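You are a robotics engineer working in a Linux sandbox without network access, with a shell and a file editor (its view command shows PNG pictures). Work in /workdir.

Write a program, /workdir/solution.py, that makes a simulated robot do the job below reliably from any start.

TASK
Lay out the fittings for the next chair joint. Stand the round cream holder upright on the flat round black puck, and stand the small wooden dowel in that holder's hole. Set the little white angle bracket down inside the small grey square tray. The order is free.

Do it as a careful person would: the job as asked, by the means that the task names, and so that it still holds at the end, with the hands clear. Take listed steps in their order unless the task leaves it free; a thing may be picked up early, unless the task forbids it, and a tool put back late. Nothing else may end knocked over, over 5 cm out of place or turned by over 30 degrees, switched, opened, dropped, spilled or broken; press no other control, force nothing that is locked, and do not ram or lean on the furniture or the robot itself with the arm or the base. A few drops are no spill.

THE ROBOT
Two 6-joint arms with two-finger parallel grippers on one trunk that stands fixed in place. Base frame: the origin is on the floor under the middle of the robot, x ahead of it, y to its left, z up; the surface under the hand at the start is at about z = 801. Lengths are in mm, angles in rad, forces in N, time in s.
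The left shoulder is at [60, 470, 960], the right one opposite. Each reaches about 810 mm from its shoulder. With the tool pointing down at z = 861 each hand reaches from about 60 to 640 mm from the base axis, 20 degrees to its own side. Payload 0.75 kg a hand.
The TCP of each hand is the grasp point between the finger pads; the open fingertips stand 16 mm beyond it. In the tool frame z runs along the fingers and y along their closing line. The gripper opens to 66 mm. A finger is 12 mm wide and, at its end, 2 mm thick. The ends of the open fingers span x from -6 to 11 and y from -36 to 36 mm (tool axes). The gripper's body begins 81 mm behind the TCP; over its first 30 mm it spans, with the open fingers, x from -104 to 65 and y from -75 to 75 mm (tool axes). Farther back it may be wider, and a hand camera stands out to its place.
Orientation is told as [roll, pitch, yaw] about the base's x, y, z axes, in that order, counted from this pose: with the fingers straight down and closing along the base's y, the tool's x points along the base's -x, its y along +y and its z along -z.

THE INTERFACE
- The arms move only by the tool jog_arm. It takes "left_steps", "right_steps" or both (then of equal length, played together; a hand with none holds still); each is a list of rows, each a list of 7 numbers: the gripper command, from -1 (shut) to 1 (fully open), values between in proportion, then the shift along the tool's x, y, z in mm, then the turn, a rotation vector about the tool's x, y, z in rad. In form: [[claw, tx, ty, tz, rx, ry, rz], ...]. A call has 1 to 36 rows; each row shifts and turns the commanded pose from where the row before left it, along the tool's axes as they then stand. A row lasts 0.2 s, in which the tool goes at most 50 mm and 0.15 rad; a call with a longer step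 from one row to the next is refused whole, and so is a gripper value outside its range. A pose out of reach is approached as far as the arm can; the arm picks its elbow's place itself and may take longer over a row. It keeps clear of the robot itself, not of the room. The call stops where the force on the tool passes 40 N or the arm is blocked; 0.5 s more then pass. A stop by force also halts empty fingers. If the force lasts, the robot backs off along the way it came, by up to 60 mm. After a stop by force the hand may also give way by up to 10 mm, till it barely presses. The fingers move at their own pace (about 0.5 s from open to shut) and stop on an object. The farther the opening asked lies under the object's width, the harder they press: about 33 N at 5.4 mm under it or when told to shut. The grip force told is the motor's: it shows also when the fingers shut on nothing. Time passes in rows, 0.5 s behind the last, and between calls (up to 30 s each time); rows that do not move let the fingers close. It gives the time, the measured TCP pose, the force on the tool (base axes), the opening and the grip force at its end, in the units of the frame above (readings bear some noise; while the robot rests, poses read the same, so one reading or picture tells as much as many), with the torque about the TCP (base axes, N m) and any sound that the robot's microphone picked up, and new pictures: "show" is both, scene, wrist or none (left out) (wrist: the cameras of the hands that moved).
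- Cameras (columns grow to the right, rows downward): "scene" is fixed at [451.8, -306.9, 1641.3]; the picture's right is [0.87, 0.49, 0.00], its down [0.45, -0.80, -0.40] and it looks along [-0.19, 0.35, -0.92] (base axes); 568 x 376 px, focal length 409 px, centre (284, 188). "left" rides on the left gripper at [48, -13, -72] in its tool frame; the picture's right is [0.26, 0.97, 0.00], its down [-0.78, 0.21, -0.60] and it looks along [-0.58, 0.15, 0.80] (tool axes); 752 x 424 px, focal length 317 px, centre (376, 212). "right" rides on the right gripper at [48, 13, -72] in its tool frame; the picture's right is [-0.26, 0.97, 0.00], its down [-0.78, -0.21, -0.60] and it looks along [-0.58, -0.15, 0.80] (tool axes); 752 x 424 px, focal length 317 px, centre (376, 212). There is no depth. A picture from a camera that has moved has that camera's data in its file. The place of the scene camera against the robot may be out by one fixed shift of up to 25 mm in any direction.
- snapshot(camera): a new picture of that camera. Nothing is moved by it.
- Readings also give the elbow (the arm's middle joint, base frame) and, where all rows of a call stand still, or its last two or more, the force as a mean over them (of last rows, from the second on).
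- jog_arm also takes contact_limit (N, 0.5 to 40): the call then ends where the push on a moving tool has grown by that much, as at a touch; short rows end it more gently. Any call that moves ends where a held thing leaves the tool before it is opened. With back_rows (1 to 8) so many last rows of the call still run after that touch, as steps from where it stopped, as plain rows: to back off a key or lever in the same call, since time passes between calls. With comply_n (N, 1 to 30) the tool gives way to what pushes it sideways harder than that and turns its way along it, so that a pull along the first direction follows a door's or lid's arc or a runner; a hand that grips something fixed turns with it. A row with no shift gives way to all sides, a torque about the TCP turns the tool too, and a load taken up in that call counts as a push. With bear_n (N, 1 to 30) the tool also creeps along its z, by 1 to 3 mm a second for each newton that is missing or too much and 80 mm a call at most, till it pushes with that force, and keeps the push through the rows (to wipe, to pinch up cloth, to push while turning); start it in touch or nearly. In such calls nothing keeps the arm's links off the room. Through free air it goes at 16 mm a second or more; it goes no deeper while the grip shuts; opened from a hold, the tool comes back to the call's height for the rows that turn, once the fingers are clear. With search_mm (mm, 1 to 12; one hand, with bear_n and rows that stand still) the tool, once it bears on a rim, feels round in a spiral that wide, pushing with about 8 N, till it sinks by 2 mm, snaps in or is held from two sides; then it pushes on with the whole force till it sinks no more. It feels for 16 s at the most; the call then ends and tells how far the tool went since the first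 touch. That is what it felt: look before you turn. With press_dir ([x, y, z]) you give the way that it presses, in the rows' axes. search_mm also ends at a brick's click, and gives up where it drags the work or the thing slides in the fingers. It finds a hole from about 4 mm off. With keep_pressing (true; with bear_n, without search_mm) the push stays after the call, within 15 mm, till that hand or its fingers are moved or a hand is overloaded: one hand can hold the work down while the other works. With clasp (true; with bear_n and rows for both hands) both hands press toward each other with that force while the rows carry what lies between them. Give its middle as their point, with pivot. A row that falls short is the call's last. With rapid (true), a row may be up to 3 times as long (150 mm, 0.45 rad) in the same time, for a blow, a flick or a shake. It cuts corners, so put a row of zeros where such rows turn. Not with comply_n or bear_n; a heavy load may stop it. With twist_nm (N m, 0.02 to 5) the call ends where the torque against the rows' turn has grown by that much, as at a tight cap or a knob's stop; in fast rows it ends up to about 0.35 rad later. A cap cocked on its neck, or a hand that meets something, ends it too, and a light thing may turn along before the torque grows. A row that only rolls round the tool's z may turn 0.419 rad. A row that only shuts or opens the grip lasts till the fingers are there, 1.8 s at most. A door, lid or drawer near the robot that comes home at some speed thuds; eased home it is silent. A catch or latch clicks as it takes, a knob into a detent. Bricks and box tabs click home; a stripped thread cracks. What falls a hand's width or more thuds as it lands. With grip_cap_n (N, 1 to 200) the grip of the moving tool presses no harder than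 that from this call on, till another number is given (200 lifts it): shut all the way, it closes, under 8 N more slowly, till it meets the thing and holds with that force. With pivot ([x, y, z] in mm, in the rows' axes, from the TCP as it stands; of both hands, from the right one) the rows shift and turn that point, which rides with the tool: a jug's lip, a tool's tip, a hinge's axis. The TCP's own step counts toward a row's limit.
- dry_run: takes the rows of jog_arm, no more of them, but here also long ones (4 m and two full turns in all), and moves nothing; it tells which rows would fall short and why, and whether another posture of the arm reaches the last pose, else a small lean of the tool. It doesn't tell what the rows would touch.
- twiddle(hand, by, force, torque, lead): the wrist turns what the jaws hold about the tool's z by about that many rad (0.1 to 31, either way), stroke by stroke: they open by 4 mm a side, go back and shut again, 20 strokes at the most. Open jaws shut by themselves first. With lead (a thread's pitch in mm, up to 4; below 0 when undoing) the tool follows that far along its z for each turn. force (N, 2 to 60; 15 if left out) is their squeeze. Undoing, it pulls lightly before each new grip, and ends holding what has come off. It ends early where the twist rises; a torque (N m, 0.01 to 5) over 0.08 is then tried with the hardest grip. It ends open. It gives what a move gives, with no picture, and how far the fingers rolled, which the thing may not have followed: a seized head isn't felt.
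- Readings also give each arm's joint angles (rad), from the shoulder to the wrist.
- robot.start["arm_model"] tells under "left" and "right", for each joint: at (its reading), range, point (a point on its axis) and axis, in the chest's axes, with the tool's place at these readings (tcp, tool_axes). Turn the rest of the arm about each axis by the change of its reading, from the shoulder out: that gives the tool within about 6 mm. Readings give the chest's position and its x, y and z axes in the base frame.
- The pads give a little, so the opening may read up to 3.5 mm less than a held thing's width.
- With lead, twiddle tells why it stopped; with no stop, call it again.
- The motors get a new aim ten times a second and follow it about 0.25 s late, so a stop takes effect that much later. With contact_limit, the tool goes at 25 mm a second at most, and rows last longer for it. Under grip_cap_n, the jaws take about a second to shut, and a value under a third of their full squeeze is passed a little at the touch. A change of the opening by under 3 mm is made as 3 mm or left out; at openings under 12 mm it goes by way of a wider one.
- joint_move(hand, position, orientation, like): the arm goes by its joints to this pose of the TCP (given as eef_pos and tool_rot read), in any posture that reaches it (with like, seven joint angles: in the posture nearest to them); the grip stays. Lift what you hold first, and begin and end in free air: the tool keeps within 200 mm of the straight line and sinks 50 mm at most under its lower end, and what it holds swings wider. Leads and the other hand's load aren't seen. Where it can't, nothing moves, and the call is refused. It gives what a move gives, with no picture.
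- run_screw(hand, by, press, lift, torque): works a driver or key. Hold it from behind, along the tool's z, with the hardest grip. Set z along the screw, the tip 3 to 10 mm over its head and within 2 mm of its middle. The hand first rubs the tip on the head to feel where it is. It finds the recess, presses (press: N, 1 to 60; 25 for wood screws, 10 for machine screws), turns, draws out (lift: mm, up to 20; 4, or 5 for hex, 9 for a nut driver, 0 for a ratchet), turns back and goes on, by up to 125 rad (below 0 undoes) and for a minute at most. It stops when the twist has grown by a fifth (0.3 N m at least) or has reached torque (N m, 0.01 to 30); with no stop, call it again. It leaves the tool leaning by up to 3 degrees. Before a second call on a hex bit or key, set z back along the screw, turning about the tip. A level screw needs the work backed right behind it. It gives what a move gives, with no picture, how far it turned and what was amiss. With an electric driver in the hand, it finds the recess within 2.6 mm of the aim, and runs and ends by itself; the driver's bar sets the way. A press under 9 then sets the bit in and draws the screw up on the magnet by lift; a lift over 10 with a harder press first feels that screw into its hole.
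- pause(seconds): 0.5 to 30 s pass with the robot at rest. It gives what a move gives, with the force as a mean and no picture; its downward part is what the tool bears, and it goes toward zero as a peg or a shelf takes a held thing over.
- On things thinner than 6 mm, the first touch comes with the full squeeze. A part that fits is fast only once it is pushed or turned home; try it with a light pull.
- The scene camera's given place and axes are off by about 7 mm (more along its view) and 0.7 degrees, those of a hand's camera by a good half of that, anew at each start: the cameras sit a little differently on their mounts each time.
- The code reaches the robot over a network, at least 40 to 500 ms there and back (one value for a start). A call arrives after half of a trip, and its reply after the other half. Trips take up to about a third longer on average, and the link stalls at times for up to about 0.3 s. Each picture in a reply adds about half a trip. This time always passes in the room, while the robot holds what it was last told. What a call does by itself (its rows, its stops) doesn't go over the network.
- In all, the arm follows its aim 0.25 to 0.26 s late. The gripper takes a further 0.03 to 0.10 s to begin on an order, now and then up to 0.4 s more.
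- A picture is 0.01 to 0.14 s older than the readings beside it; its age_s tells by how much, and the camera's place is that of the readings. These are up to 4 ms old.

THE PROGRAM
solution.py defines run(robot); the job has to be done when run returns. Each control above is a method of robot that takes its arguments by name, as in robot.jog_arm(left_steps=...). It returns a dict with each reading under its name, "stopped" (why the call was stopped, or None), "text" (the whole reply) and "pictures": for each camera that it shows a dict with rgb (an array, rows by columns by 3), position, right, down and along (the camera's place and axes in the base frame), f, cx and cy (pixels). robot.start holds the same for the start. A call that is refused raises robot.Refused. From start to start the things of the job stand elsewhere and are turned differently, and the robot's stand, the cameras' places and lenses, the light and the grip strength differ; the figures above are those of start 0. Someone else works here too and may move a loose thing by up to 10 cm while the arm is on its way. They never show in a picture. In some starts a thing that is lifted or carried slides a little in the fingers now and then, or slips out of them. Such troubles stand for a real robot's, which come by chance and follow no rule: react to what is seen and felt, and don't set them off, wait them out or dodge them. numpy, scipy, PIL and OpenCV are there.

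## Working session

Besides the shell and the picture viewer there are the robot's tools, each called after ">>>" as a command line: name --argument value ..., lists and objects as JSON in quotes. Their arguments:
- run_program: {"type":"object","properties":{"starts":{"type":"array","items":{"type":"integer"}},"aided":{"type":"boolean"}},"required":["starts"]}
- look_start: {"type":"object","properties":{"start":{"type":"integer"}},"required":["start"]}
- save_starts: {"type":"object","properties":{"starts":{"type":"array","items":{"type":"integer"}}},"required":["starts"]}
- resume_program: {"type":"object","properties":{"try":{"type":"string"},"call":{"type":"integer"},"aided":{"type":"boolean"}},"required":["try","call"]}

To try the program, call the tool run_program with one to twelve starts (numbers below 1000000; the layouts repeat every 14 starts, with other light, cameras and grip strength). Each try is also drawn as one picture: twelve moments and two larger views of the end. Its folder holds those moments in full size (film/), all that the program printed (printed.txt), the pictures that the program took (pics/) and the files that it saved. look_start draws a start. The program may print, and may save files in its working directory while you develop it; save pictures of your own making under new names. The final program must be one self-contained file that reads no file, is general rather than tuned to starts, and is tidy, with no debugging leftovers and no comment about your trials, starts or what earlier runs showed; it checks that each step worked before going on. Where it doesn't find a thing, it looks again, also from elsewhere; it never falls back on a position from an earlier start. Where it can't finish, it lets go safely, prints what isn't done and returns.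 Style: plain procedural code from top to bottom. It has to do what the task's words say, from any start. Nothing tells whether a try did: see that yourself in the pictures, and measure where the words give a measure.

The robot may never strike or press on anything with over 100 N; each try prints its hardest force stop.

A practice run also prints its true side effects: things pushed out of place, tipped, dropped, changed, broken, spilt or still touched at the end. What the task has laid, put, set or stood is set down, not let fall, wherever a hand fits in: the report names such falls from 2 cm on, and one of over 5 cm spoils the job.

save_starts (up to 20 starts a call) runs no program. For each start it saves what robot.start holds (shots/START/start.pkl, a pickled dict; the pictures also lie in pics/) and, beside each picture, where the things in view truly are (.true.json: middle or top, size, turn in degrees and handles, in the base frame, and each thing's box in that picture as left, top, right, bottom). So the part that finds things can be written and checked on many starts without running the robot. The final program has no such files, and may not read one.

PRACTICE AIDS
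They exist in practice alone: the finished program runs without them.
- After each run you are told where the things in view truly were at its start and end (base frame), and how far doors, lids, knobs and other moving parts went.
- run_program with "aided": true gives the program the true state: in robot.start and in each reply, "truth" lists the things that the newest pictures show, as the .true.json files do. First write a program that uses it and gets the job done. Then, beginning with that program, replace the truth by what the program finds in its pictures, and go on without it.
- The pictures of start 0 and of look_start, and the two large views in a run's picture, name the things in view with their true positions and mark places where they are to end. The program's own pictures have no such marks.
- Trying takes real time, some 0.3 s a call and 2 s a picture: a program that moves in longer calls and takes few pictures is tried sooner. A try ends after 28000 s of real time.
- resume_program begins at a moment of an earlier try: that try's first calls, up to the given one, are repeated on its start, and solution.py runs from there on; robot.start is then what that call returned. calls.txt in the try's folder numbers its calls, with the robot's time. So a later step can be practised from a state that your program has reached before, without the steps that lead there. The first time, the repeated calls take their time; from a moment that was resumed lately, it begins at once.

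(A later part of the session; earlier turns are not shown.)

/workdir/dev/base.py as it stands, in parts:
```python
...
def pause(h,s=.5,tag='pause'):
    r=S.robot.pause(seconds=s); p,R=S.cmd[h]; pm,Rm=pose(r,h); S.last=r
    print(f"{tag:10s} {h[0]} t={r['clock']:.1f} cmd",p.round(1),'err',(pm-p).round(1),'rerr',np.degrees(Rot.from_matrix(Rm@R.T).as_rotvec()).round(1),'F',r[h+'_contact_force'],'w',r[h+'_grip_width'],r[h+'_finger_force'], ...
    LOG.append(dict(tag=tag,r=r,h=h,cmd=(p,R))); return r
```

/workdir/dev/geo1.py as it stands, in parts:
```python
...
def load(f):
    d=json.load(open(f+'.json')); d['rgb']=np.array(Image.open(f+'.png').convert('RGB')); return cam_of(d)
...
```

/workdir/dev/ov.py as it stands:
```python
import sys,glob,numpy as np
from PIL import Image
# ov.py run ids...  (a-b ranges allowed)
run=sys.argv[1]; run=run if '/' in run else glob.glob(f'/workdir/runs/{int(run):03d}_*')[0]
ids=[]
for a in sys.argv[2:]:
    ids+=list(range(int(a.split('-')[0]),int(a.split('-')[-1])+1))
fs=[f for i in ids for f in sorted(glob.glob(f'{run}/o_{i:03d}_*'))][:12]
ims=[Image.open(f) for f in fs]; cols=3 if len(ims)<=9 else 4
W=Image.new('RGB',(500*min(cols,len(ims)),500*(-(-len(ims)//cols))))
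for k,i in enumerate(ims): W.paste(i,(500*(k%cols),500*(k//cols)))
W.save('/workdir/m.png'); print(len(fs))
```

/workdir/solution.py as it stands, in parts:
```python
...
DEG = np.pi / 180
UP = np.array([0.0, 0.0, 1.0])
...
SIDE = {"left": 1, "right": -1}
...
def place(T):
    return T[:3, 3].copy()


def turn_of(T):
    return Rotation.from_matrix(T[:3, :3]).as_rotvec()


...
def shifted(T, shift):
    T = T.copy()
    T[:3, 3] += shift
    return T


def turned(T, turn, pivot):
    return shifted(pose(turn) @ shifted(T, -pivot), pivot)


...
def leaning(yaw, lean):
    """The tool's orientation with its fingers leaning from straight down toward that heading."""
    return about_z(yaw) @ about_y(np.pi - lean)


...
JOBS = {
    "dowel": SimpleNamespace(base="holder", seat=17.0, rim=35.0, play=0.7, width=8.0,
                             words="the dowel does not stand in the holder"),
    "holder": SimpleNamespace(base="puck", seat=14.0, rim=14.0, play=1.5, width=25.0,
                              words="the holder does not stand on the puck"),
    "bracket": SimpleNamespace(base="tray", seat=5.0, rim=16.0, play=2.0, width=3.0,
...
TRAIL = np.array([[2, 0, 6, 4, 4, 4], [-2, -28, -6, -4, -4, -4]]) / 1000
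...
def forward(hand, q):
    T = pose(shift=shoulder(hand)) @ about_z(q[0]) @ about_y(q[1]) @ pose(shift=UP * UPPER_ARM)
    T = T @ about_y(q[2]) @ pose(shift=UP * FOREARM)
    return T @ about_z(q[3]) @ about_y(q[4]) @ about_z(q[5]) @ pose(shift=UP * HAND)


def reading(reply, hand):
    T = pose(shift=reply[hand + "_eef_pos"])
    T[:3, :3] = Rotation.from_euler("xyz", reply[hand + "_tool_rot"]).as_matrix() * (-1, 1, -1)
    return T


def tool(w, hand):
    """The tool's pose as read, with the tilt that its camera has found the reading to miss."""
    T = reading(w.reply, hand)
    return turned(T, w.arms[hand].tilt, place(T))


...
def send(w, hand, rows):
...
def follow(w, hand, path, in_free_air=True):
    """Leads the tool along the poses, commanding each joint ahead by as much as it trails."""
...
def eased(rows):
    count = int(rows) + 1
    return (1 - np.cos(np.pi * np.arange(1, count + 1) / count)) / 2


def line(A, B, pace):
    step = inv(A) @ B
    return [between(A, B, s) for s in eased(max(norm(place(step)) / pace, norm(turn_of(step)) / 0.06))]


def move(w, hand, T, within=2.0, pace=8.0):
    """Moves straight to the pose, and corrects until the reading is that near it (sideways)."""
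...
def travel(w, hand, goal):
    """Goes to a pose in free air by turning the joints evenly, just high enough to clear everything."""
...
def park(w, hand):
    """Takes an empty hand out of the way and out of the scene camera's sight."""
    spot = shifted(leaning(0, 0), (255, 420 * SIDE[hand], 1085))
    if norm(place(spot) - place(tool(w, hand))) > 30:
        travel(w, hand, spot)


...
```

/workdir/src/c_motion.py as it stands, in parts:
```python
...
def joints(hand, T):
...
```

View /workdir/m.png

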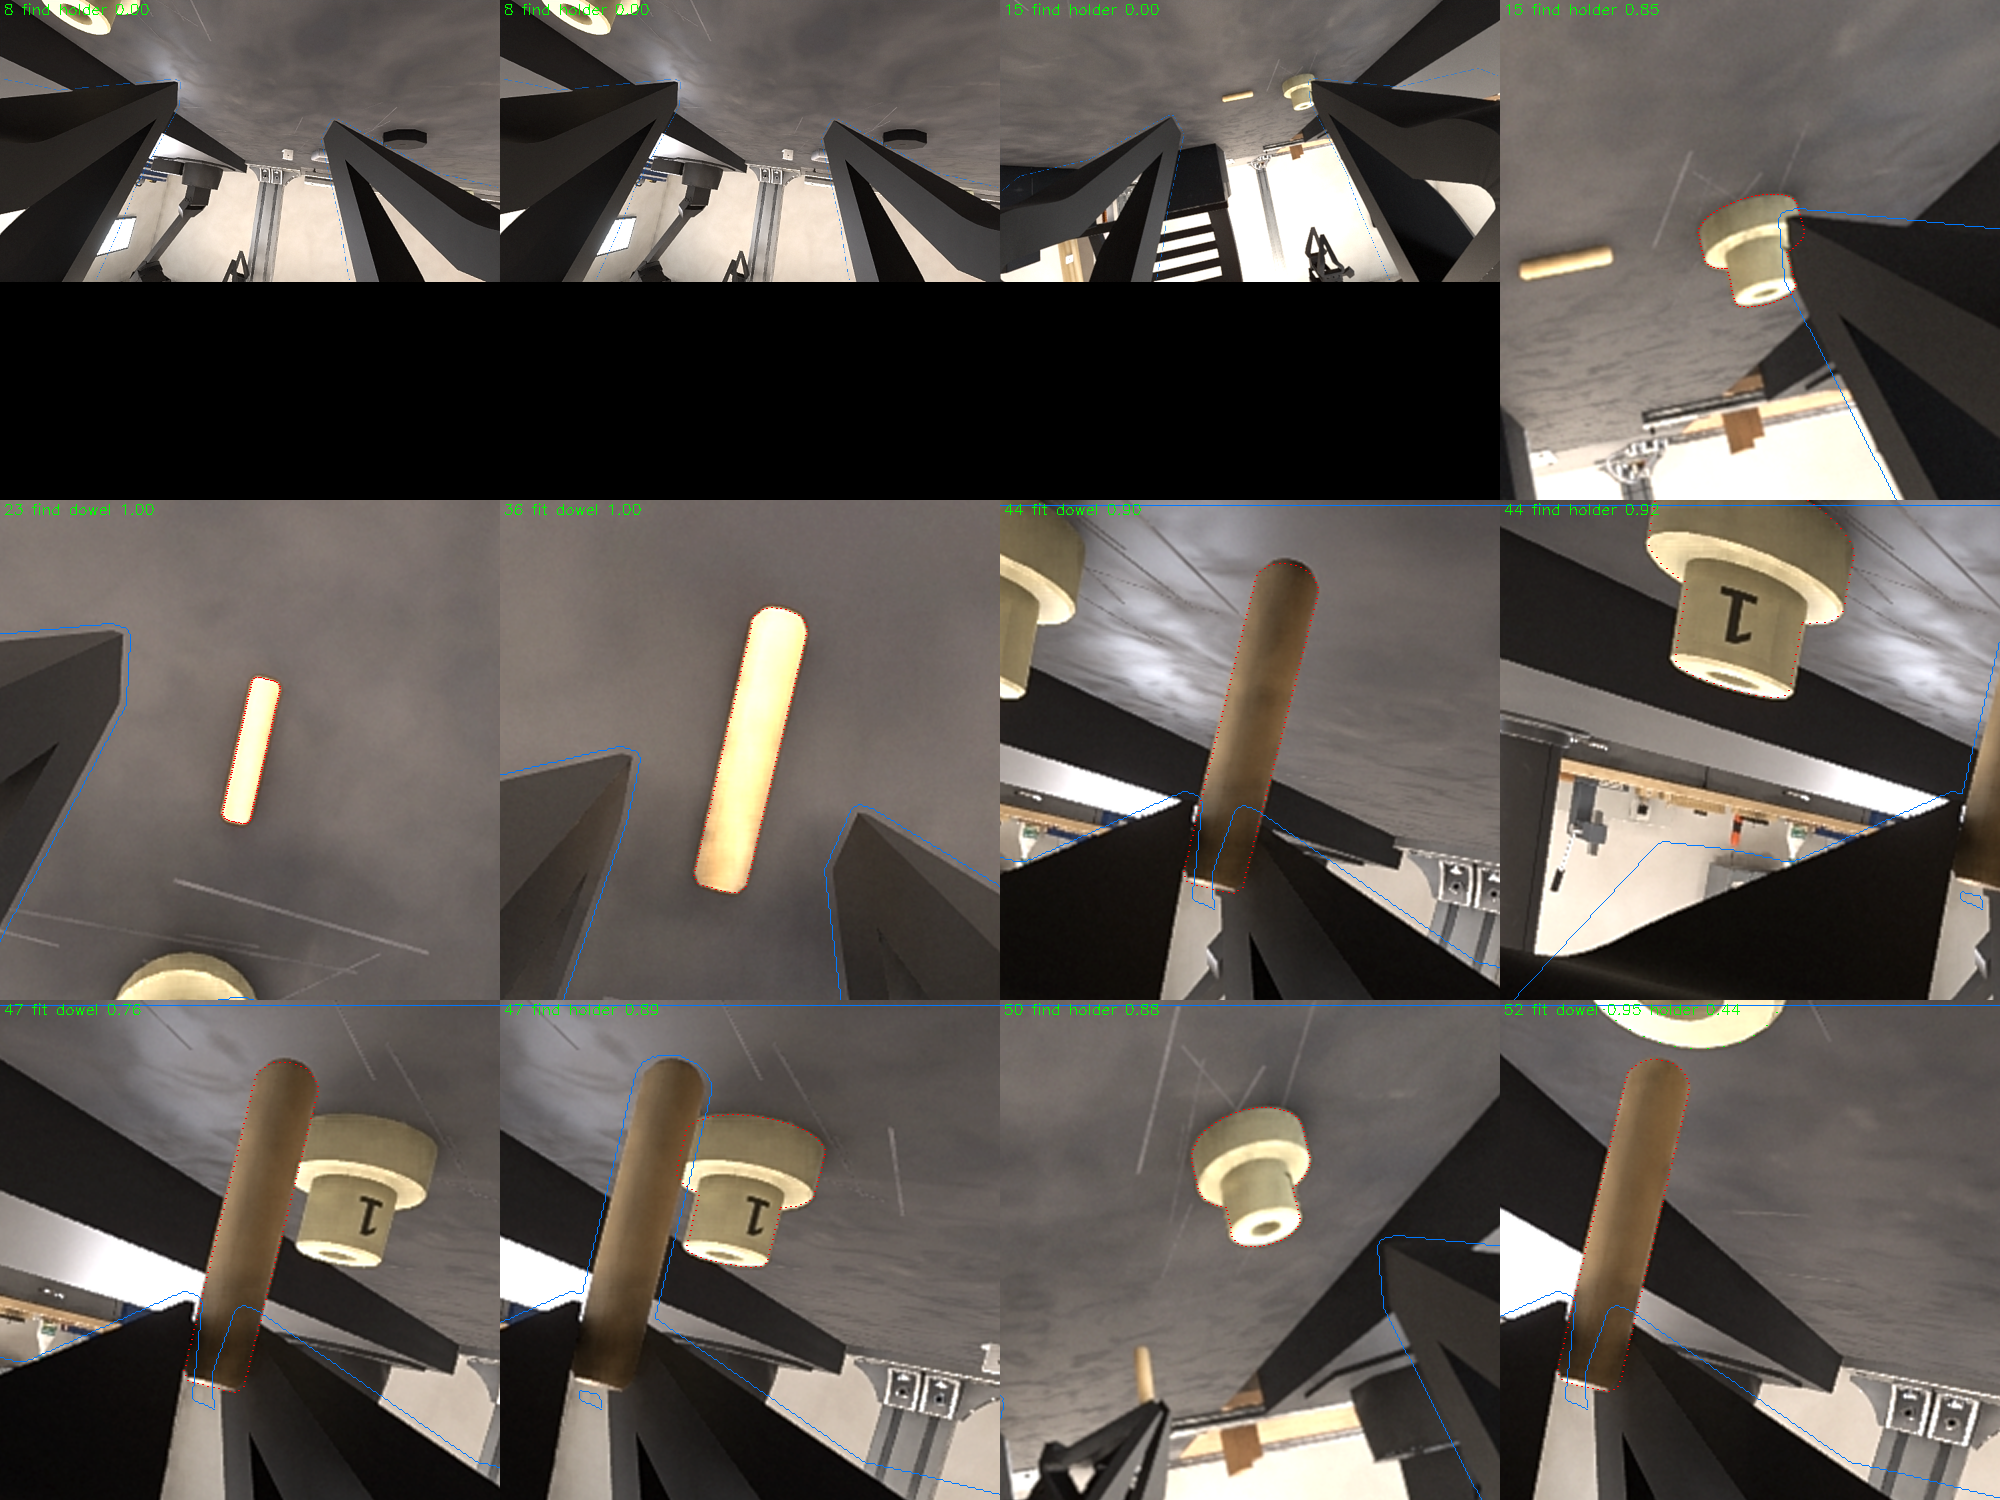

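```bash
cd /workdir; python3 dev/ov.py 8 76 77 79 80 117 118 120 121 123 124
```

```text
10
```

View /workdir/m.png

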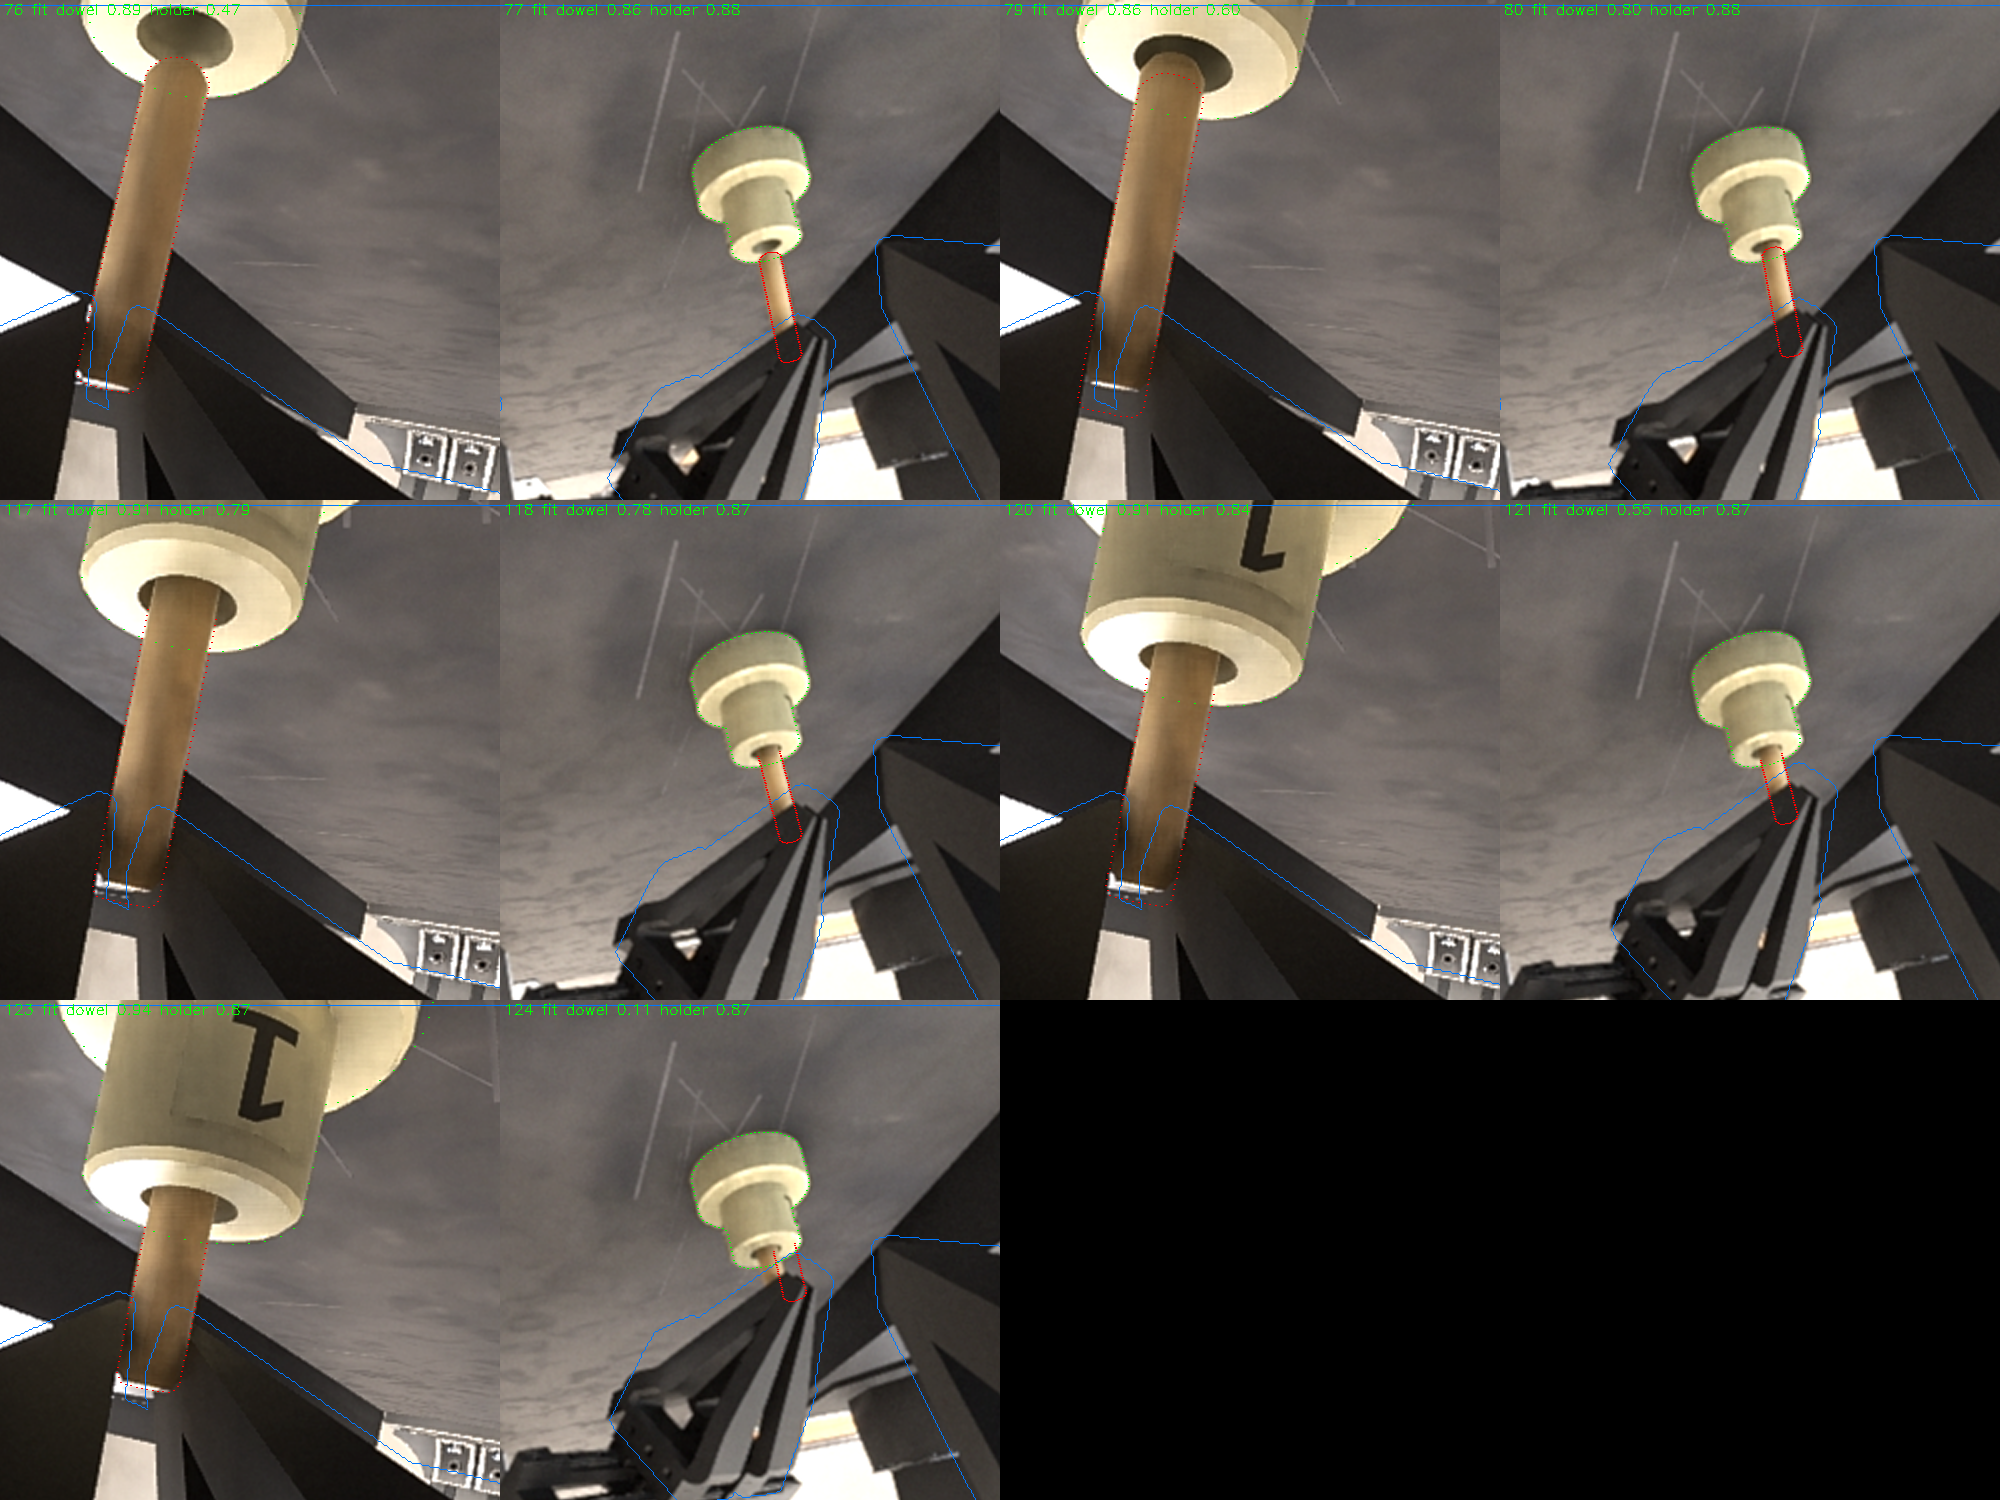

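```bash
cd /workdir; cat > dev/probe1.py <<'EOF'

def run(robot):
    import pickle
    start = robot.start
    w = SimpleNamespace(robot=robot, reply=start, arms={}, at={}, way={}, from_scene={}, scene_offsets=[], scene_shift=np.zeros(3), undone=list(JOBS))
    for hand in SIDE:
        T = reading(start, hand)
        w.arms[hand] = SimpleNamespace(aim=T, claw=1.0, trail=TRAIL.copy(), tilt=np.zeros(3), holds=None)
    park(w, 'right')
    h = 'left'; arm = w.arms[h]
    G = shifted(leaning(-100 * DEG, 60 * DEG), (330, 120, 930))
    travel(w, h, G)
    L = []
    def go(tag, path, zeros=1):
        rows = []
        for A in path:
            step = inv(arm.aim) @ A; rows.append(np.r_[place(step), turn_of(step)]); arm.aim = A
        send(w, h, rows + [np.zeros(6)] * zeros)
        L.append((tag, arm.aim.copy(), reading(w.reply, h), w.reply[h + '_joint angles'], w.reply[h + '_contact_force'], w.reply['clock']))
    A0 = arm.aim.copy()
    for i in range(5): go('zero', [])
    for i in range(16): go('down.5', [shifted(arm.aim, (0, 0, -.5))], 0)
    for i in range(5): go('zero', [])
    for i in range(24): go('x.5', [shifted(arm.aim, (.5, 0, 0))], 0)
    A1 = arm.aim.copy()
    for n, z in ((8, 1), (3, 1), (16, 0)):
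        for i in range(7):
            go('up', [shifted(A1, (0, 0, 36))])
            go(f'cyc{n}', [shifted(A1, (0, 0, 36 * (1 - s))) for s in eased(n)], z)
    for i in range(12): go('down2', [shifted(arm.aim, (0, 0, -2))], 0)
    for i in range(4):
        w.reply = robot.pause(seconds=1); L.append(('pause', arm.aim.copy(), reading(w.reply, h), w.reply[h + '_joint angles'], w.reply[h + '_contact_force'], w.reply['clock']))
    pickle.dump(L, open('log.pkl', 'wb'))
EOF
cat src/[a-y]_*.py dev/probe1.py > solution.py
```

```text
(no output)
```

>>> run_program --starts '[0]' --aided true

```text
start 0: the program ran to its end; ended at 170 s after 113 calls; force stops 0; side effects: none; picture: runs/009_start0/film.png
truly, at the start (base frame, mm): dowel holder 1 middle [322.0, 64.0, 819.0], turned -50.0 degrees; locating puck middle [520.0, -93.0, 808.0], turned -9.0 degrees; wooden dowel middle [380.0, 150.0, 805.0], turned -90.0 degrees; hole of dowel holder 1 top [322.0, 64.0, 815.0], turned -50.0 degrees; seat bracket middle [362.0, -256.0, 812.0], turned -108.0 degrees; bracket nest top [441.0, -238.0, 806.0], turned -15.0 degrees; bracket tray middle [441.0, -238.0, 809.0], turned -15.0 degrees
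truly, at the end (base frame, mm): dowel holder 1 middle [322.0, 64.0, 819.0], turned -50.0 degrees; locating puck middle [520.0, -93.0, 808.0], turned -9.0 degrees; wooden dowel middle [380.0, 150.0, 805.0], turned -90.0 degrees; hole of dowel holder 1 top [322.0, 64.0, 815.0], turned -50.0 degrees; seat bracket middle [362.0, -256.0, 812.0], turned -108.0 degrees; bracket nest top [441.0, -238.0, 806.0], turned -15.0 degrees; bracket tray middle [441.0, -238.0, 809.0], turned -15.0 degrees; long spacer block middle [520.0, -536.0, 825.0], turned -90.0 degrees
```

```bash
cd /workdir/dev; cat > an3.py <<'EOF'
from ld import *
np.set_printoptions(precision=1)
L=pickle.load(open(sys.argv[1],'rb'))
q0=joints('left',L[0][1]); print(q0.round(2).tolist())
for tag,A,T,q,F,t in L:
    if tag=='up': continue
    qa,qr=joints('left',A),joints('left',T)
    print(f"{tag:7s} {t:5.1f}",place(T),place(A)-place(T),'cmd',(qa-q0)*1e3,'read',(qr-q0)*1e3,F)
EOF
python3 an3.py ../runs/009_start0/log.pkl
```

```text
[-0.54, 0.45, 1.89, -1.38, 0.96, 2.18]
zero     17.2 [330.5 120.5 929.6] [-1.5  0.8 -6.3] cmd [0. 0. 0. 0. 0. 0.] read [ 2.8 -9.3 -2.8 -8.8  7.3  8.8] [-1.4, 0.8, 4.7]
zero     18.2 [330.4 120.6 929.4] [-1.4  0.7 -6.1] cmd [0. 0. 0. 0. 0. 0.] read [ 3.  -9.  -2.3 -9.1  7.4  8.6] [-1.5, 1.8, 4.1]
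zero     19.2 [330.  120.6 929.2] [-1.   0.7 -5.9] cmd [0. 0. 0. 0. 0. 0.] read [  2.4  -9.4  -0.8 -10.2   6.8   9.9] [-1.1, 0.5, 4.3]
zero     20.2 [329.9 120.7 929. ] [-0.9  0.6 -5.7] cmd [0. 0. 0. 0. 0. 0.] read [  2.5  -9.2  -0.2 -10.6   6.9  10.3] [-2.0, 0.7, 4.0]
zero     21.1 [329.8 120.7 928.8] [-0.8  0.6 -5.5] cmd [0. 0. 0. 0. 0. 0.] read [ 2.8 -8.  -1.2 -9.1  8.7  9.8] [-2.1, 1.0, 3.9]
down.5   22.1 [330.  120.6 928.6] [-1.   0.7 -5.8] cmd [ 0.   1.2  0.4 -1.1 -0.3  1.9] read [  2.7  -7.5  -0.4 -12.3   7.5  11.7] [-1.7, 1.8, 4.5]
down.5   23.0 [329.9 120.6 928.5] [-0.9  0.7 -6.2] cmd [ 0.   2.4  0.7 -2.2 -0.6  3.8] read [  2.6  -7.5   0.1 -12.7   7.4  12.2] [-2.9, 1.3, 5.5]
down.5   24.0 [329.8 120.7 928.3] [-0.8  0.6 -6.5] cmd [ 0.   3.6  1.1 -3.3 -0.9  5.7] read [ 2.6 -7.  -1.3 -8.7  8.   9.1] [-1.4, 0.5, 5.2]
down.5   25.0 [329.7 120.8 926.2] [-0.7  0.5 -4.9] cmd [ 0.   4.8  1.5 -4.4 -1.2  7.6] read [  2.9  -1.9   0.1 -12.3   7.8  16.6] [-3.7, 4.1, 4.5]
down.5   25.9 [329.7 120.8 926.1] [-0.7  0.5 -5.3] cmd [ 0.   6.   1.9 -5.5 -1.5  9.5] read [  2.2  -2.7   0.2 -10.8   5.7  13.9] [-4.4, 3.9, 5.1]
down.5   26.9 [329.8 120.4 925.7] [-0.8  0.9 -5.4] cmd [ 0.   7.2  2.2 -6.6 -1.7 11.4] read [  1.9   0.   -1.5 -11.6   7.1  17. ] [-1.8, 3.1, 5.1]
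down.5   27.9 [329.6 120.2 925.6] [-0.6  1.1 -5.8] cmd [ 0.   8.5  2.6 -7.7 -2.  13.3] read [  1.3   0.1  -0.4 -14.2   6.6  17.6] [4.2, 0.0, 4.8]
down.5   28.9 [329.5 119.9 925.7] [-0.5  1.4 -6.4] cmd [ 0.   9.7  2.9 -8.8 -2.3 15.2] read [  0.5   0.    0.1 -16.6   5.9  22. ] [0.7, 0.6, 4.6]
down.5   29.9 [329.1 120.2 924.9] [-0.1  1.1 -6.1] cmd [ 0.  10.9  3.3 -9.9 -2.6 17.1] read [  0.6   0.7   2.7 -18.7   5.4  25.9] [-0.6, 0.8, 5.4]
down.5   30.8 [328.9 119.9 924.8] [ 0.1  1.4 -6.5] cmd [  0.   12.1   3.6 -11.   -2.9  19. ] read [ -0.3   1.1   2.7 -19.3   4.9  25. ] [3.4, -0.8, 5.0]
down.5   31.8 [329.1 119.8 924.6] [-0.1  1.5 -6.8] cmd [  0.   13.3   4.  -12.1  -3.1  20.9] read [  0.    2.8   0.8 -18.    6.4  26.3] [1.0, 1.0, 6.0]
down.5   32.8 [329.  119.8 924.4] [ 0.   1.5 -7.1] cmd [  0.   14.6   4.3 -13.2  -3.4  22.8] read [ -0.5   2.2   2.6 -20.4   4.4  27.5] [0.8, 0.7, 5.9]
down.5   33.7 [328.9 119.9 924.1] [ 0.1  1.4 -7.3] cmd [  0.   15.8   4.7 -14.3  -3.7  24.7] read [ -0.3   2.8   3.2 -20.8   4.5  27.6] [0.8, 2.2, 5.8]
down.5   34.7 [328.8 119.9 923.7] [ 0.2  1.4 -7.4] cmd [  0.   17.    5.  -15.4  -4.   26.6] read [ -0.6   3.8   1.8 -17.3   4.8  25.2] [-0.3, 1.0, 5.0]
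down.5   35.6 [328.7 120.2 921.8] [ 0.3  1.1 -6. ] cmd [  0.   18.2   5.3 -16.5  -4.2  28.5] read [  0.    8.    3.8 -20.9   4.6  31.1] [-3.0, 3.3, 5.0]
down.5   36.6 [328.8 120.1 921.5] [ 0.2  1.2 -6.2] cmd [  0.   19.5   5.7 -17.6  -4.5  30.4] read [  0.2   9.3   3.9 -22.9   4.9  33.9] [-1.9, 2.7, 4.8]
zero     37.6 [329.  120.  921.4] [ 0.   1.3 -6.1] cmd [  0.   19.5   5.7 -17.6  -4.5  30.4] read [  0.1   9.5   4.8 -26.1   3.7  36.7] [-0.6, 2.5, 5.9]
zero     38.6 [328.9 119.8 921.3] [ 0.1  1.5 -6. ] cmd [  0.   19.5   5.7 -17.6  -4.5  30.4] read [ -0.4  10.4   3.  -23.4   4.5  34.1] [-0.6, 2.6, 5.2]
zero     39.5 [328.8 119.8 921.2] [ 0.2  1.5 -5.9] cmd [  0.   19.5   5.7 -17.6  -4.5  30.4] read [ -1.    9.7   3.8 -23.5   2.8  33.5] [-0.8, 3.6, 4.8]
zero     40.5 [328.8 119.8 921. ] [ 0.2  1.5 -5.7] cmd [  0.   19.5   5.7 -17.6  -4.5  30.4] read [ -1.   10.2   4.  -23.9   2.7  34.2] [-0.5, 1.9, 4.9]
zero     41.5 [328.7 119.8 920.8] [ 0.3  1.5 -5.5] cmd [  0.   19.5   5.7 -17.6  -4.5  30.4] read [ -1.3  10.1   5.  -25.3   1.7  34.6] [-1.2, 2.2, 4.7]
x.5      42.5 [328.7 120.  920.3] [ 0.8  1.3 -5. ] cmd [  0.7  20.5   4.  -16.6  -3.9  29.6] read [ -0.8  11.2   5.6 -25.9   2.   35.6] [-7.7, 4.8, 3.1]
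x.5      43.5 [328.8 119.9 920.3] [ 1.2  1.4 -5. ] cmd [  1.5  21.5   2.2 -15.7  -3.3  28.9] read [ -0.9  11.5   5.  -25.8   2.   35.3] [-6.4, 4.3, 3.6]
x.5      44.5 [328.9 119.9 920.2] [ 1.6  1.4 -4.9] cmd [  2.2  22.6   0.5 -14.7  -2.6  28.2] read [ -0.7  12.    4.7 -25.9   2.1  35.6] [-9.6, 5.5, 3.5]
x.5      45.4 [329.  119.7 919.4] [ 2.   1.6 -4.1] cmd [  2.9  23.6  -1.2 -13.8  -2.   27.5] read [ -1.   14.7   3.2 -24.9   2.2  34.3] [-9.3, 5.4, 4.2]
x.5      46.4 [329.7 120.3 919. ] [ 1.8  1.  -3.7] cmd [  3.7  24.7  -2.9 -12.9  -1.4  26.7] read [  0.9  15.7   1.8 -21.4   2.4  33. ] [-11.1, 5.8, 3.4]
x.5      47.4 [329.9 120.2 919.1] [ 2.1  1.1 -3.8] cmd [  4.4  25.7  -4.7 -11.9  -0.8  26. ] read [  1.   16.    0.8 -20.9   2.6  32.2] [-11.5, 5.1, 3.3]
x.5      48.4 [330.8 120.6 919.1] [ 1.7  0.7 -3.8] cmd [  5.1  26.7  -6.4 -11.   -0.1  25.3] read [  2.9  16.5   0.1 -21.    2.3  32.9] [-11.4, 5.1, 1.5]
x.5      49.4 [331.  120.5 919.2] [ 2.   0.8 -3.9] cmd [  5.8  27.8  -8.1 -10.1   0.5  24.6] read [  3.1  17.2  -1.6 -19.5   3.3  32. ] [-11.4, 3.9, 2.1]
x.5      50.3 [331.2 120.5 919.4] [ 2.3  0.8 -4.1] cmd [ 6.6 28.8 -9.9 -9.1  1.1 23.8] read [  3.   16.2  -0.9 -20.9   1.7  32.4] [-11.1, 5.3, 3.5]
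x.5      51.3 [332.6 120.4 919.3] [ 1.4  0.9 -4. ] cmd [  7.3  29.8 -11.6  -8.2   1.7  23.1] read [  5.   20.   -6.7 -17.4   4.3  29.3] [-12.0, 5.1, 2.1]
x.5      52.2 [333.  120.5 919.3] [ 1.5  0.8 -4. ] cmd [  8.   30.9 -13.3  -7.3   2.4  22.4] read [  5.8  20.7  -7.9 -16.5   5.   28.9] [-12.4, 5.1, 1.4]
x.5      53.2 [333.1 120.5 919.4] [ 1.9  0.8 -4.1] cmd [  8.7  31.9 -15.1  -6.3   3.   21.6] read [  5.9  20.5  -8.  -16.6   4.7  26.7] [-8.5, 4.7, 1.9]
x.5      54.2 [333.2 120.5 919.5] [ 2.3  0.8 -4.2] cmd [  9.4  33.  -16.8  -5.4   3.6  20.9] read [  5.5  19.8  -8.9 -13.7   3.6  23.5] [-12.0, 5.0, 2.1]
x.5      55.2 [334.1 120.3 920.1] [ 1.9  1.  -4.8] cmd [ 10.2  34.  -18.6  -4.5   4.2  20.2] read [  6.6  20.5 -11.4 -14.8   4.8  24.3] [-11.3, 5.2, 2.8]
x.5      56.2 [334.4 120.4 920. ] [ 2.1  0.9 -4.7] cmd [ 10.9  35.  -20.3  -3.5   4.9  19.4] read [  7.6  22.1 -13.4 -12.6   7.   24.1] [-11.6, 4.6, 2.7]
x.5      57.2 [334.6 120.5 919.1] [ 2.4  0.8 -3.8] cmd [ 11.6  36.1 -22.1  -2.6   5.5  18.7] read [  7.7  24.2 -14.3 -10.8   6.2  21.6] [-9.9, 4.7, 2.9]
x.5      58.2 [335.  120.5 919. ] [ 2.5  0.8 -3.7] cmd [ 12.3  37.1 -23.8  -1.7   6.1  18. ] read [  8.3  25.3 -15.7 -10.3   6.7  21.4] [-10.4, 3.6, 2.9]
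x.5      59.1 [335.2 120.7 919. ] [ 2.8  0.6 -3.7] cmd [ 13.   38.2 -25.6  -0.8   6.7  17.2] read [  9.4  25.6 -14.6 -13.4   7.4  25.4] [-9.9, 4.2, 1.5]
x.5      60.1 [336.  120.2 919.6] [ 2.5  1.1 -4.3] cmd [ 13.7  39.2 -27.3   0.1   7.4  16.5] read [  9.3  26.3 -18.6 -11.4   7.7  22.5] [-12.6, 4.2, 2.9]
x.5      61.0 [336.9 121.1 919.6] [ 2.1  0.2 -4.3] cmd [ 14.4  40.3 -29.1   1.1   8.   15.8] read [ 12.8  27.1 -19.9  -8.9  10.2  22.5] [-12.3, 4.5, 2.5]
x.5      62.0 [338.3 120.4 918.4] [ 1.2  0.9 -3.1] cmd [ 15.1  41.3 -30.8   2.    8.6  15. ] read [ 12.6  33.2 -26.1  -6.8   9.2  20.1] [-10.7, 6.2, 2.4]
x.5      63.0 [338.5 120.2 918.5] [ 1.5  1.1 -3.2] cmd [ 15.8  42.3 -32.6   2.9   9.2  14.3] read [ 13.2  35.1 -28.1  -7.1  12.2  21.5] [-11.5, 5.8, 3.2]
x.5      64.0 [338.7 120.2 918.7] [ 1.8  1.1 -3.4] cmd [ 16.5  43.4 -34.4   3.8   9.8  13.5] read [ 13.3  34.6 -28.2  -7.3  11.6  21.2] [-10.7, 4.2, 1.5]
x.5      65.0 [339.3 119.9 919.4] [ 1.7  1.4 -4.1] cmd [ 17.2  44.4 -36.1   4.7  10.5  12.8] read [ 13.8  35.3 -32.7  -3.3  14.   17.1] [-10.9, 4.9, 1.7]
cyc8     68.9 [340.3 119.2 923.2] [ 0.7  2.1 -7.9] cmd [ 17.2  44.4 -36.1   4.7  10.5  12.8] read [ 14.9  31.1 -39.1  -0.4  19.9  17.8] [2.7, -0.6, 5.9]
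cyc8     72.9 [341.4 119.3 923.9] [-0.4  2.  -8.6] cmd [ 17.2  44.4 -36.1   4.7  10.5  12.8] read [ 16.2  31.2 -44.3   6.2  21.1   4.7] [1.8, -0.1, 6.0]
cyc8     76.9 [340.2 119.2 924.8] [ 0.8  2.1 -9.5] cmd [ 17.2  44.4 -36.1   4.7  10.5  12.8] read [ 14.   26.  -39.8   4.4  18.5   5.5] [2.2, -0.4, 5.8]
cyc8     80.9 [342.1 119.1 923.8] [-1.1  2.2 -8.5] cmd [ 17.2  44.4 -36.1   4.7  10.5  12.8] read [ 16.5  32.7 -46.2   5.9  20.4   5.1] [2.9, 0.6, 6.3]
cyc8     84.8 [341.  119.  923.6] [ 0.   2.3 -8.3] cmd [ 17.2  44.4 -36.1   4.7  10.5  12.8] read [ 15.4  32.2 -43.7   4.3  21.4   7.1] [1.3, 0.8, 5.1]
cyc8     88.7 [341.  119.2 923.6] [ 0.   2.1 -8.3] cmd [ 17.2  44.4 -36.1   4.7  10.5  12.8] read [ 15.6  31.7 -43.6   5.8  21.2   5.5] [0.0, 0.5, 5.8]
cyc8     92.6 [341.  119.2 923.5] [ 0.   2.1 -8.2] cmd [ 17.2  44.4 -36.1   4.7  10.5  12.8] read [ 15.4  31.3 -42.6   4.3  19.9   7.8] [2.9, 0.1, 6.4]
cyc3     95.5 [342.2 118.1 924.5] [-1.2  3.2 -9.2] cmd [ 17.2  44.4 -36.1   4.7  10.5  12.8] read [ 13.9  31.7 -47.8   4.9  17.6   1.3] [3.2, -0.6, 5.5]
cyc3     98.5 [341.8 118.  924.4] [-0.8  3.3 -9.1] cmd [ 17.2  44.4 -36.1   4.7  10.5  12.8] read [ 13.4  31.5 -46.3   2.7  17.6   3.4] [2.9, 0.7, 6.0]
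cyc3    101.5 [340.  117.3 923.9] [ 1.   4.  -8.6] cmd [ 17.2  44.4 -36.1   4.7  10.5  12.8] read [  9.6  31.  -43.9   2.6  16.8   5.1] [1.1, -0.4, 4.8]
cyc3    104.5 [340.3 118.8 925. ] [ 0.7  2.5 -9.7] cmd [ 17.2  44.4 -36.1   4.7  10.5  12.8] read [ 13.6  27.2 -42.7   6.7  20.2   2.7] [3.1, -0.6, 6.1]
cyc3    107.6 [340.9 118.2 924.4] [ 0.1  3.1 -9.1] cmd [ 17.2  44.4 -36.1   4.7  10.5  12.8] read [ 12.8  29.9 -43.6   2.4  17.9   3.6] [1.2, 0.0, 5.6]
cyc3    110.5 [341.5 119.  923.8] [-0.5  2.3 -8.5] cmd [ 17.2  44.4 -36.1   4.7  10.5  12.8] read [ 15.7  31.8 -44.    3.6  20.2   7.1] [3.0, 0.0, 6.2]
cyc3    113.5 [341.9 118.4 926.5] [ -0.9   2.9 -11.2] cmd [ 17.2  44.4 -36.1   4.7  10.5  12.8] read [ 14.2  26.  -47.6   8.7  18.9  -5.1] [2.8, -0.2, 5.9]
cyc16   118.9 [341.5 118.6 925.8] [ -0.5   2.7 -10.5] cmd [ 17.2  44.4 -36.1   4.7  10.5  12.8] read [ 14.3  27.  -45.9   7.7  19.2  -1.9] [2.6, -0.1, 5.9]
cyc16   124.2 [341.7 117.9 925. ] [-0.7  3.4 -9.7] cmd [ 17.2  44.4 -36.1   4.7  10.5  12.8] read [ 13.1  30.4 -47.2   4.5  18.5   1.1] [3.0, -0.4, 6.4]
cyc16   129.6 [339.9 118.8 923.7] [ 1.1  2.5 -8.4] cmd [ 17.2  44.4 -36.1   4.7  10.5  12.8] read [ 13.2  29.4 -39.6   1.5  18.9   8.2] [1.2, -0.2, 6.2]
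cyc16   134.9 [340.5 117.8 923.6] [ 0.5  3.5 -8.3] cmd [ 17.2  44.4 -36.1   4.7  10.5  12.8] read [ 11.1  31.2 -42.9   1.3  16.    7.6] [2.9, -0.4, 6.9]
cyc16   140.4 [339.7 117.7 922.9] [ 1.3  3.6 -7.6] cmd [ 17.2  44.4 -36.1   4.7  10.5  12.8] read [  9.9  31.8 -40.5  -0.7  15.4  10.4] [2.1, 0.0, 6.5]
cyc16   145.8 [340.8 118.3 923.5] [ 0.2  3.  -8.2] cmd [ 17.2  44.4 -36.1   4.7  10.5  12.8] read [ 12.7  31.5 -42.8   2.   17.1   8.2] [3.1, -0.9, 5.7]
cyc16   151.2 [340.7 117.9 923.6] [ 0.3  3.4 -8.3] cmd [ 17.2  44.4 -36.1   4.7  10.5  12.8] read [ 11.9  32.  -43.3   0.8  17.3   7.5] [2.6, -1.0, 4.9]
down2   152.1 [340.6 117.9 922.3] [ 0.4  3.4 -9. ] cmd [ 17.2  49.2 -34.8   0.6   9.3  20.1] read [ 11.5  34.4 -42.1  -1.2  15.5  12.3] [3.2, -0.1, 7.0]
down2   153.1 [340.1 118.1 920.4] [ 0.9  3.2 -9.1] cmd [ 17.2  54.1 -33.6  -3.6   8.2  27.4] read [ 11.8  38.2 -38.1  -8.2  15.5  22.8] [2.8, -1.0, 5.2]
down2   154.0 [340.  118.2 918.1] [ 1.   3.1 -8.8] cmd [ 17.2  59.  -32.4  -7.7   7.1  34.6] read [ 11.2  42.5 -36.1 -11.1  12.4  27.2] [1.0, 0.3, 6.4]
down2   155.1 [339.9 117.9 916.5] [ 1.1  3.4 -9.2] cmd [ 17.2  63.9 -31.2 -11.9   6.   41.9] read [ 10.4  46.5 -35.4 -14.9  11.   32.8] [0.6, -0.1, 5.6]
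down2   156.1 [340.3 118.  914.7] [ 0.7  3.3 -9.4] cmd [ 17.2  68.8 -30.1 -16.    4.9  49.1] read [ 11.2  51.5 -35.4 -17.7  10.7  38.9] [1.1, 0.2, 4.9]
down2   157.1 [340.8 117.9 912.8] [ 0.2  3.4 -9.5] cmd [ 17.2  73.7 -29.1 -20.2   3.9  56.4] read [ 11.4  56.6 -35.  -22.5   8.7  48.1] [3.0, 0.6, 6.4]
down2   158.1 [340.3 118.1 909.5] [ 0.7  3.2 -8.2] cmd [ 17.2  78.7 -28.1 -24.3   2.9  63.6] read [ 11.5  64.3 -32.5 -27.9   8.7  59.6] [2.9, -0.2, 5.4]
down2   159.0 [340.  118.2 907. ] [ 1.   3.1 -7.7] cmd [ 17.2  83.7 -27.1 -28.5   2.   70.8] read [ 11.9  70.7 -30.7 -33.2   9.4  67.9] [1.4, 1.3, 5.1]
down2   160.0 [340.5 118.  905.3] [ 0.5  3.3 -8. ] cmd [ 17.2  88.8 -26.2 -32.7   1.   78.1] read [ 12.2  76.4 -32.4 -35.3   9.5  74. ] [1.7, 0.1, 5.4]
down2   161.0 [340.3 118.  903.7] [ 0.7  3.3 -8.4] cmd [ 17.2  93.9 -25.3 -36.8   0.1  85.3] read [ 11.3  78.9 -29.8 -39.7   6.1  79.2] [1.2, 0.6, 5.4]
down2   161.9 [340.5 117.8 901.2] [ 0.5  3.5 -7.9] cmd [ 17.2  99.  -24.4 -41.   -0.8  92.5] read [ 11.3  86.2 -30.6 -43.4   6.   86.2] [0.6, -0.4, 4.2]
down2   162.9 [341.2 117.8 899.3] [-0.2  3.5 -8. ] cmd [ 17.2 104.1 -23.6 -45.1  -1.6  99.7] read [ 11.8  91.1 -28.9 -51.7   3.   96.5] [3.5, 0.6, 5.9]
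pause   164.7 [340.7 118.1 898.5] [ 0.3  3.2 -7.2] cmd [ 17.2 104.1 -23.6 -45.1  -1.6  99.7] read [ 12.3  92.7 -27.9 -51.4   4.7  97.7] [1.2, 1.2, 5.9]
pause   166.6 [340.4 118.3 898. ] [ 0.6  3.  -6.7] cmd [ 17.2 104.1 -23.6 -45.1  -1.6  99.7] read [ 11.6  91.7 -24.5 -54.5   1.4  99.1] [0.7, 0.1, 5.5]
pause   168.3 [340.3 118.3 897.8] [ 0.7  3.  -6.5] cmd [ 17.2 104.1 -23.6 -45.1  -1.6  99.7] read [ 11.4  92.2 -25.2 -52.7   1.5  97.2] [-0.4, 1.4, 5.0]
pause   170.1 [340.2 118.3 897.4] [ 0.8  3.  -6.1] cmd [ 17.2 104.1 -23.6 -45.1  -1.6  99.7] read [ 11.5  93.5 -25.5 -52.4   2.3  97.4] [0.3, 1.3, 4.9]
```

```bash
cd /workdir; cat > dev/probe2.py <<'EOF'

def steer(w, hand, T, gain, jump, inc, dead):
    arm = w.arms[hand]
    here = joints(hand, reading(w.reply, hand))
    need = joints(hand, turned(T, -arm.tilt, place(T))) - here
    rest, slack = arm.trail.mean(0), (arm.trail[0] - arm.trail[1]) / 2
    lead = joints(hand, arm.aim) - here - rest
    sense = np.sign(need) * (abs(need) > dead)
    push = np.maximum(sense * lead + inc * slack, jump * slack) + gain * abs(need)
    lead = np.where(sense, sense * push, np.clip(lead, -0.6 * slack, 0.6 * slack))
    aim = forward(hand, here + rest + lead)
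    step = inv(arm.aim) @ aim; arm.aim = aim
    send(w, hand, [np.r_[place(step), turn_of(step)]])

def run(robot):
    import pickle
    np.set_printoptions(precision=1, suppress=True, linewidth=200)
    start = robot.start
    w = SimpleNamespace(robot=robot, reply=start, arms={}, at={}, way={}, from_scene={}, scene_offsets=[], scene_shift=np.zeros(3), undone=list(JOBS))
    for hand in SIDE:
        T = reading(start, hand)
        w.arms[hand] = SimpleNamespace(aim=T, claw=1.0, trail=TRAIL.copy(), tilt=np.zeros(3), holds=None)
    park(w, 'right')
    h = 'left'; arm = w.arms[h]
    G = shifted(leaning(-100 * DEG, 60 * DEG), (330, 120, 930))
    travel(w, h, G)
    rng = np.random.default_rng(0)
    D1 = np.array([.5, 1, .7, 3, 3, 5]) / 1000
    D2 = np.array([.7, 1.5, 1, 8, 8, 12]) / 1000
    for name, par in dict(A=(.7, .6, .05, D1), B=(.7, .6, .05, D2), C=(.5, .75, .1, D2), D=(.9, .4, .1, D2)).items():
        for trial in range(4):
            move(w, h, shifted(G, (0, 0, 25)), within=8)
            follow(w, h, line(tool(w, h), shifted(G, (0, 0, 8)), 4))
            goal = shifted(G, np.r_[rng.normal(0, 1.5, 2), -6]); out = []
            for i in range(24):
                T = tool(w, h); miss = place(goal) - place(T); off = norm(miss[:2]); height = -miss[2] - 6
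                out.append(f"{off:.1f}/{height:.0f}")
                if height < -3: break
                floor = 1.5 + 1.0 * off if off > 0.6 and height > -1 else -6
                down = np.clip(height - floor, 0, 2.0)
                steer(w, h, shifted(goal, UP * (height + 6 - down)), *par)
            print(name, len(out), ' '.join(out), np.degrees(turn_of(tool(w, h) @ inv(goal))))
        print(arm.trail * 1e3)
EOF
cat src/[a-y]_*.py dev/probe2.py > solution.py
```

```text
(no output)
```

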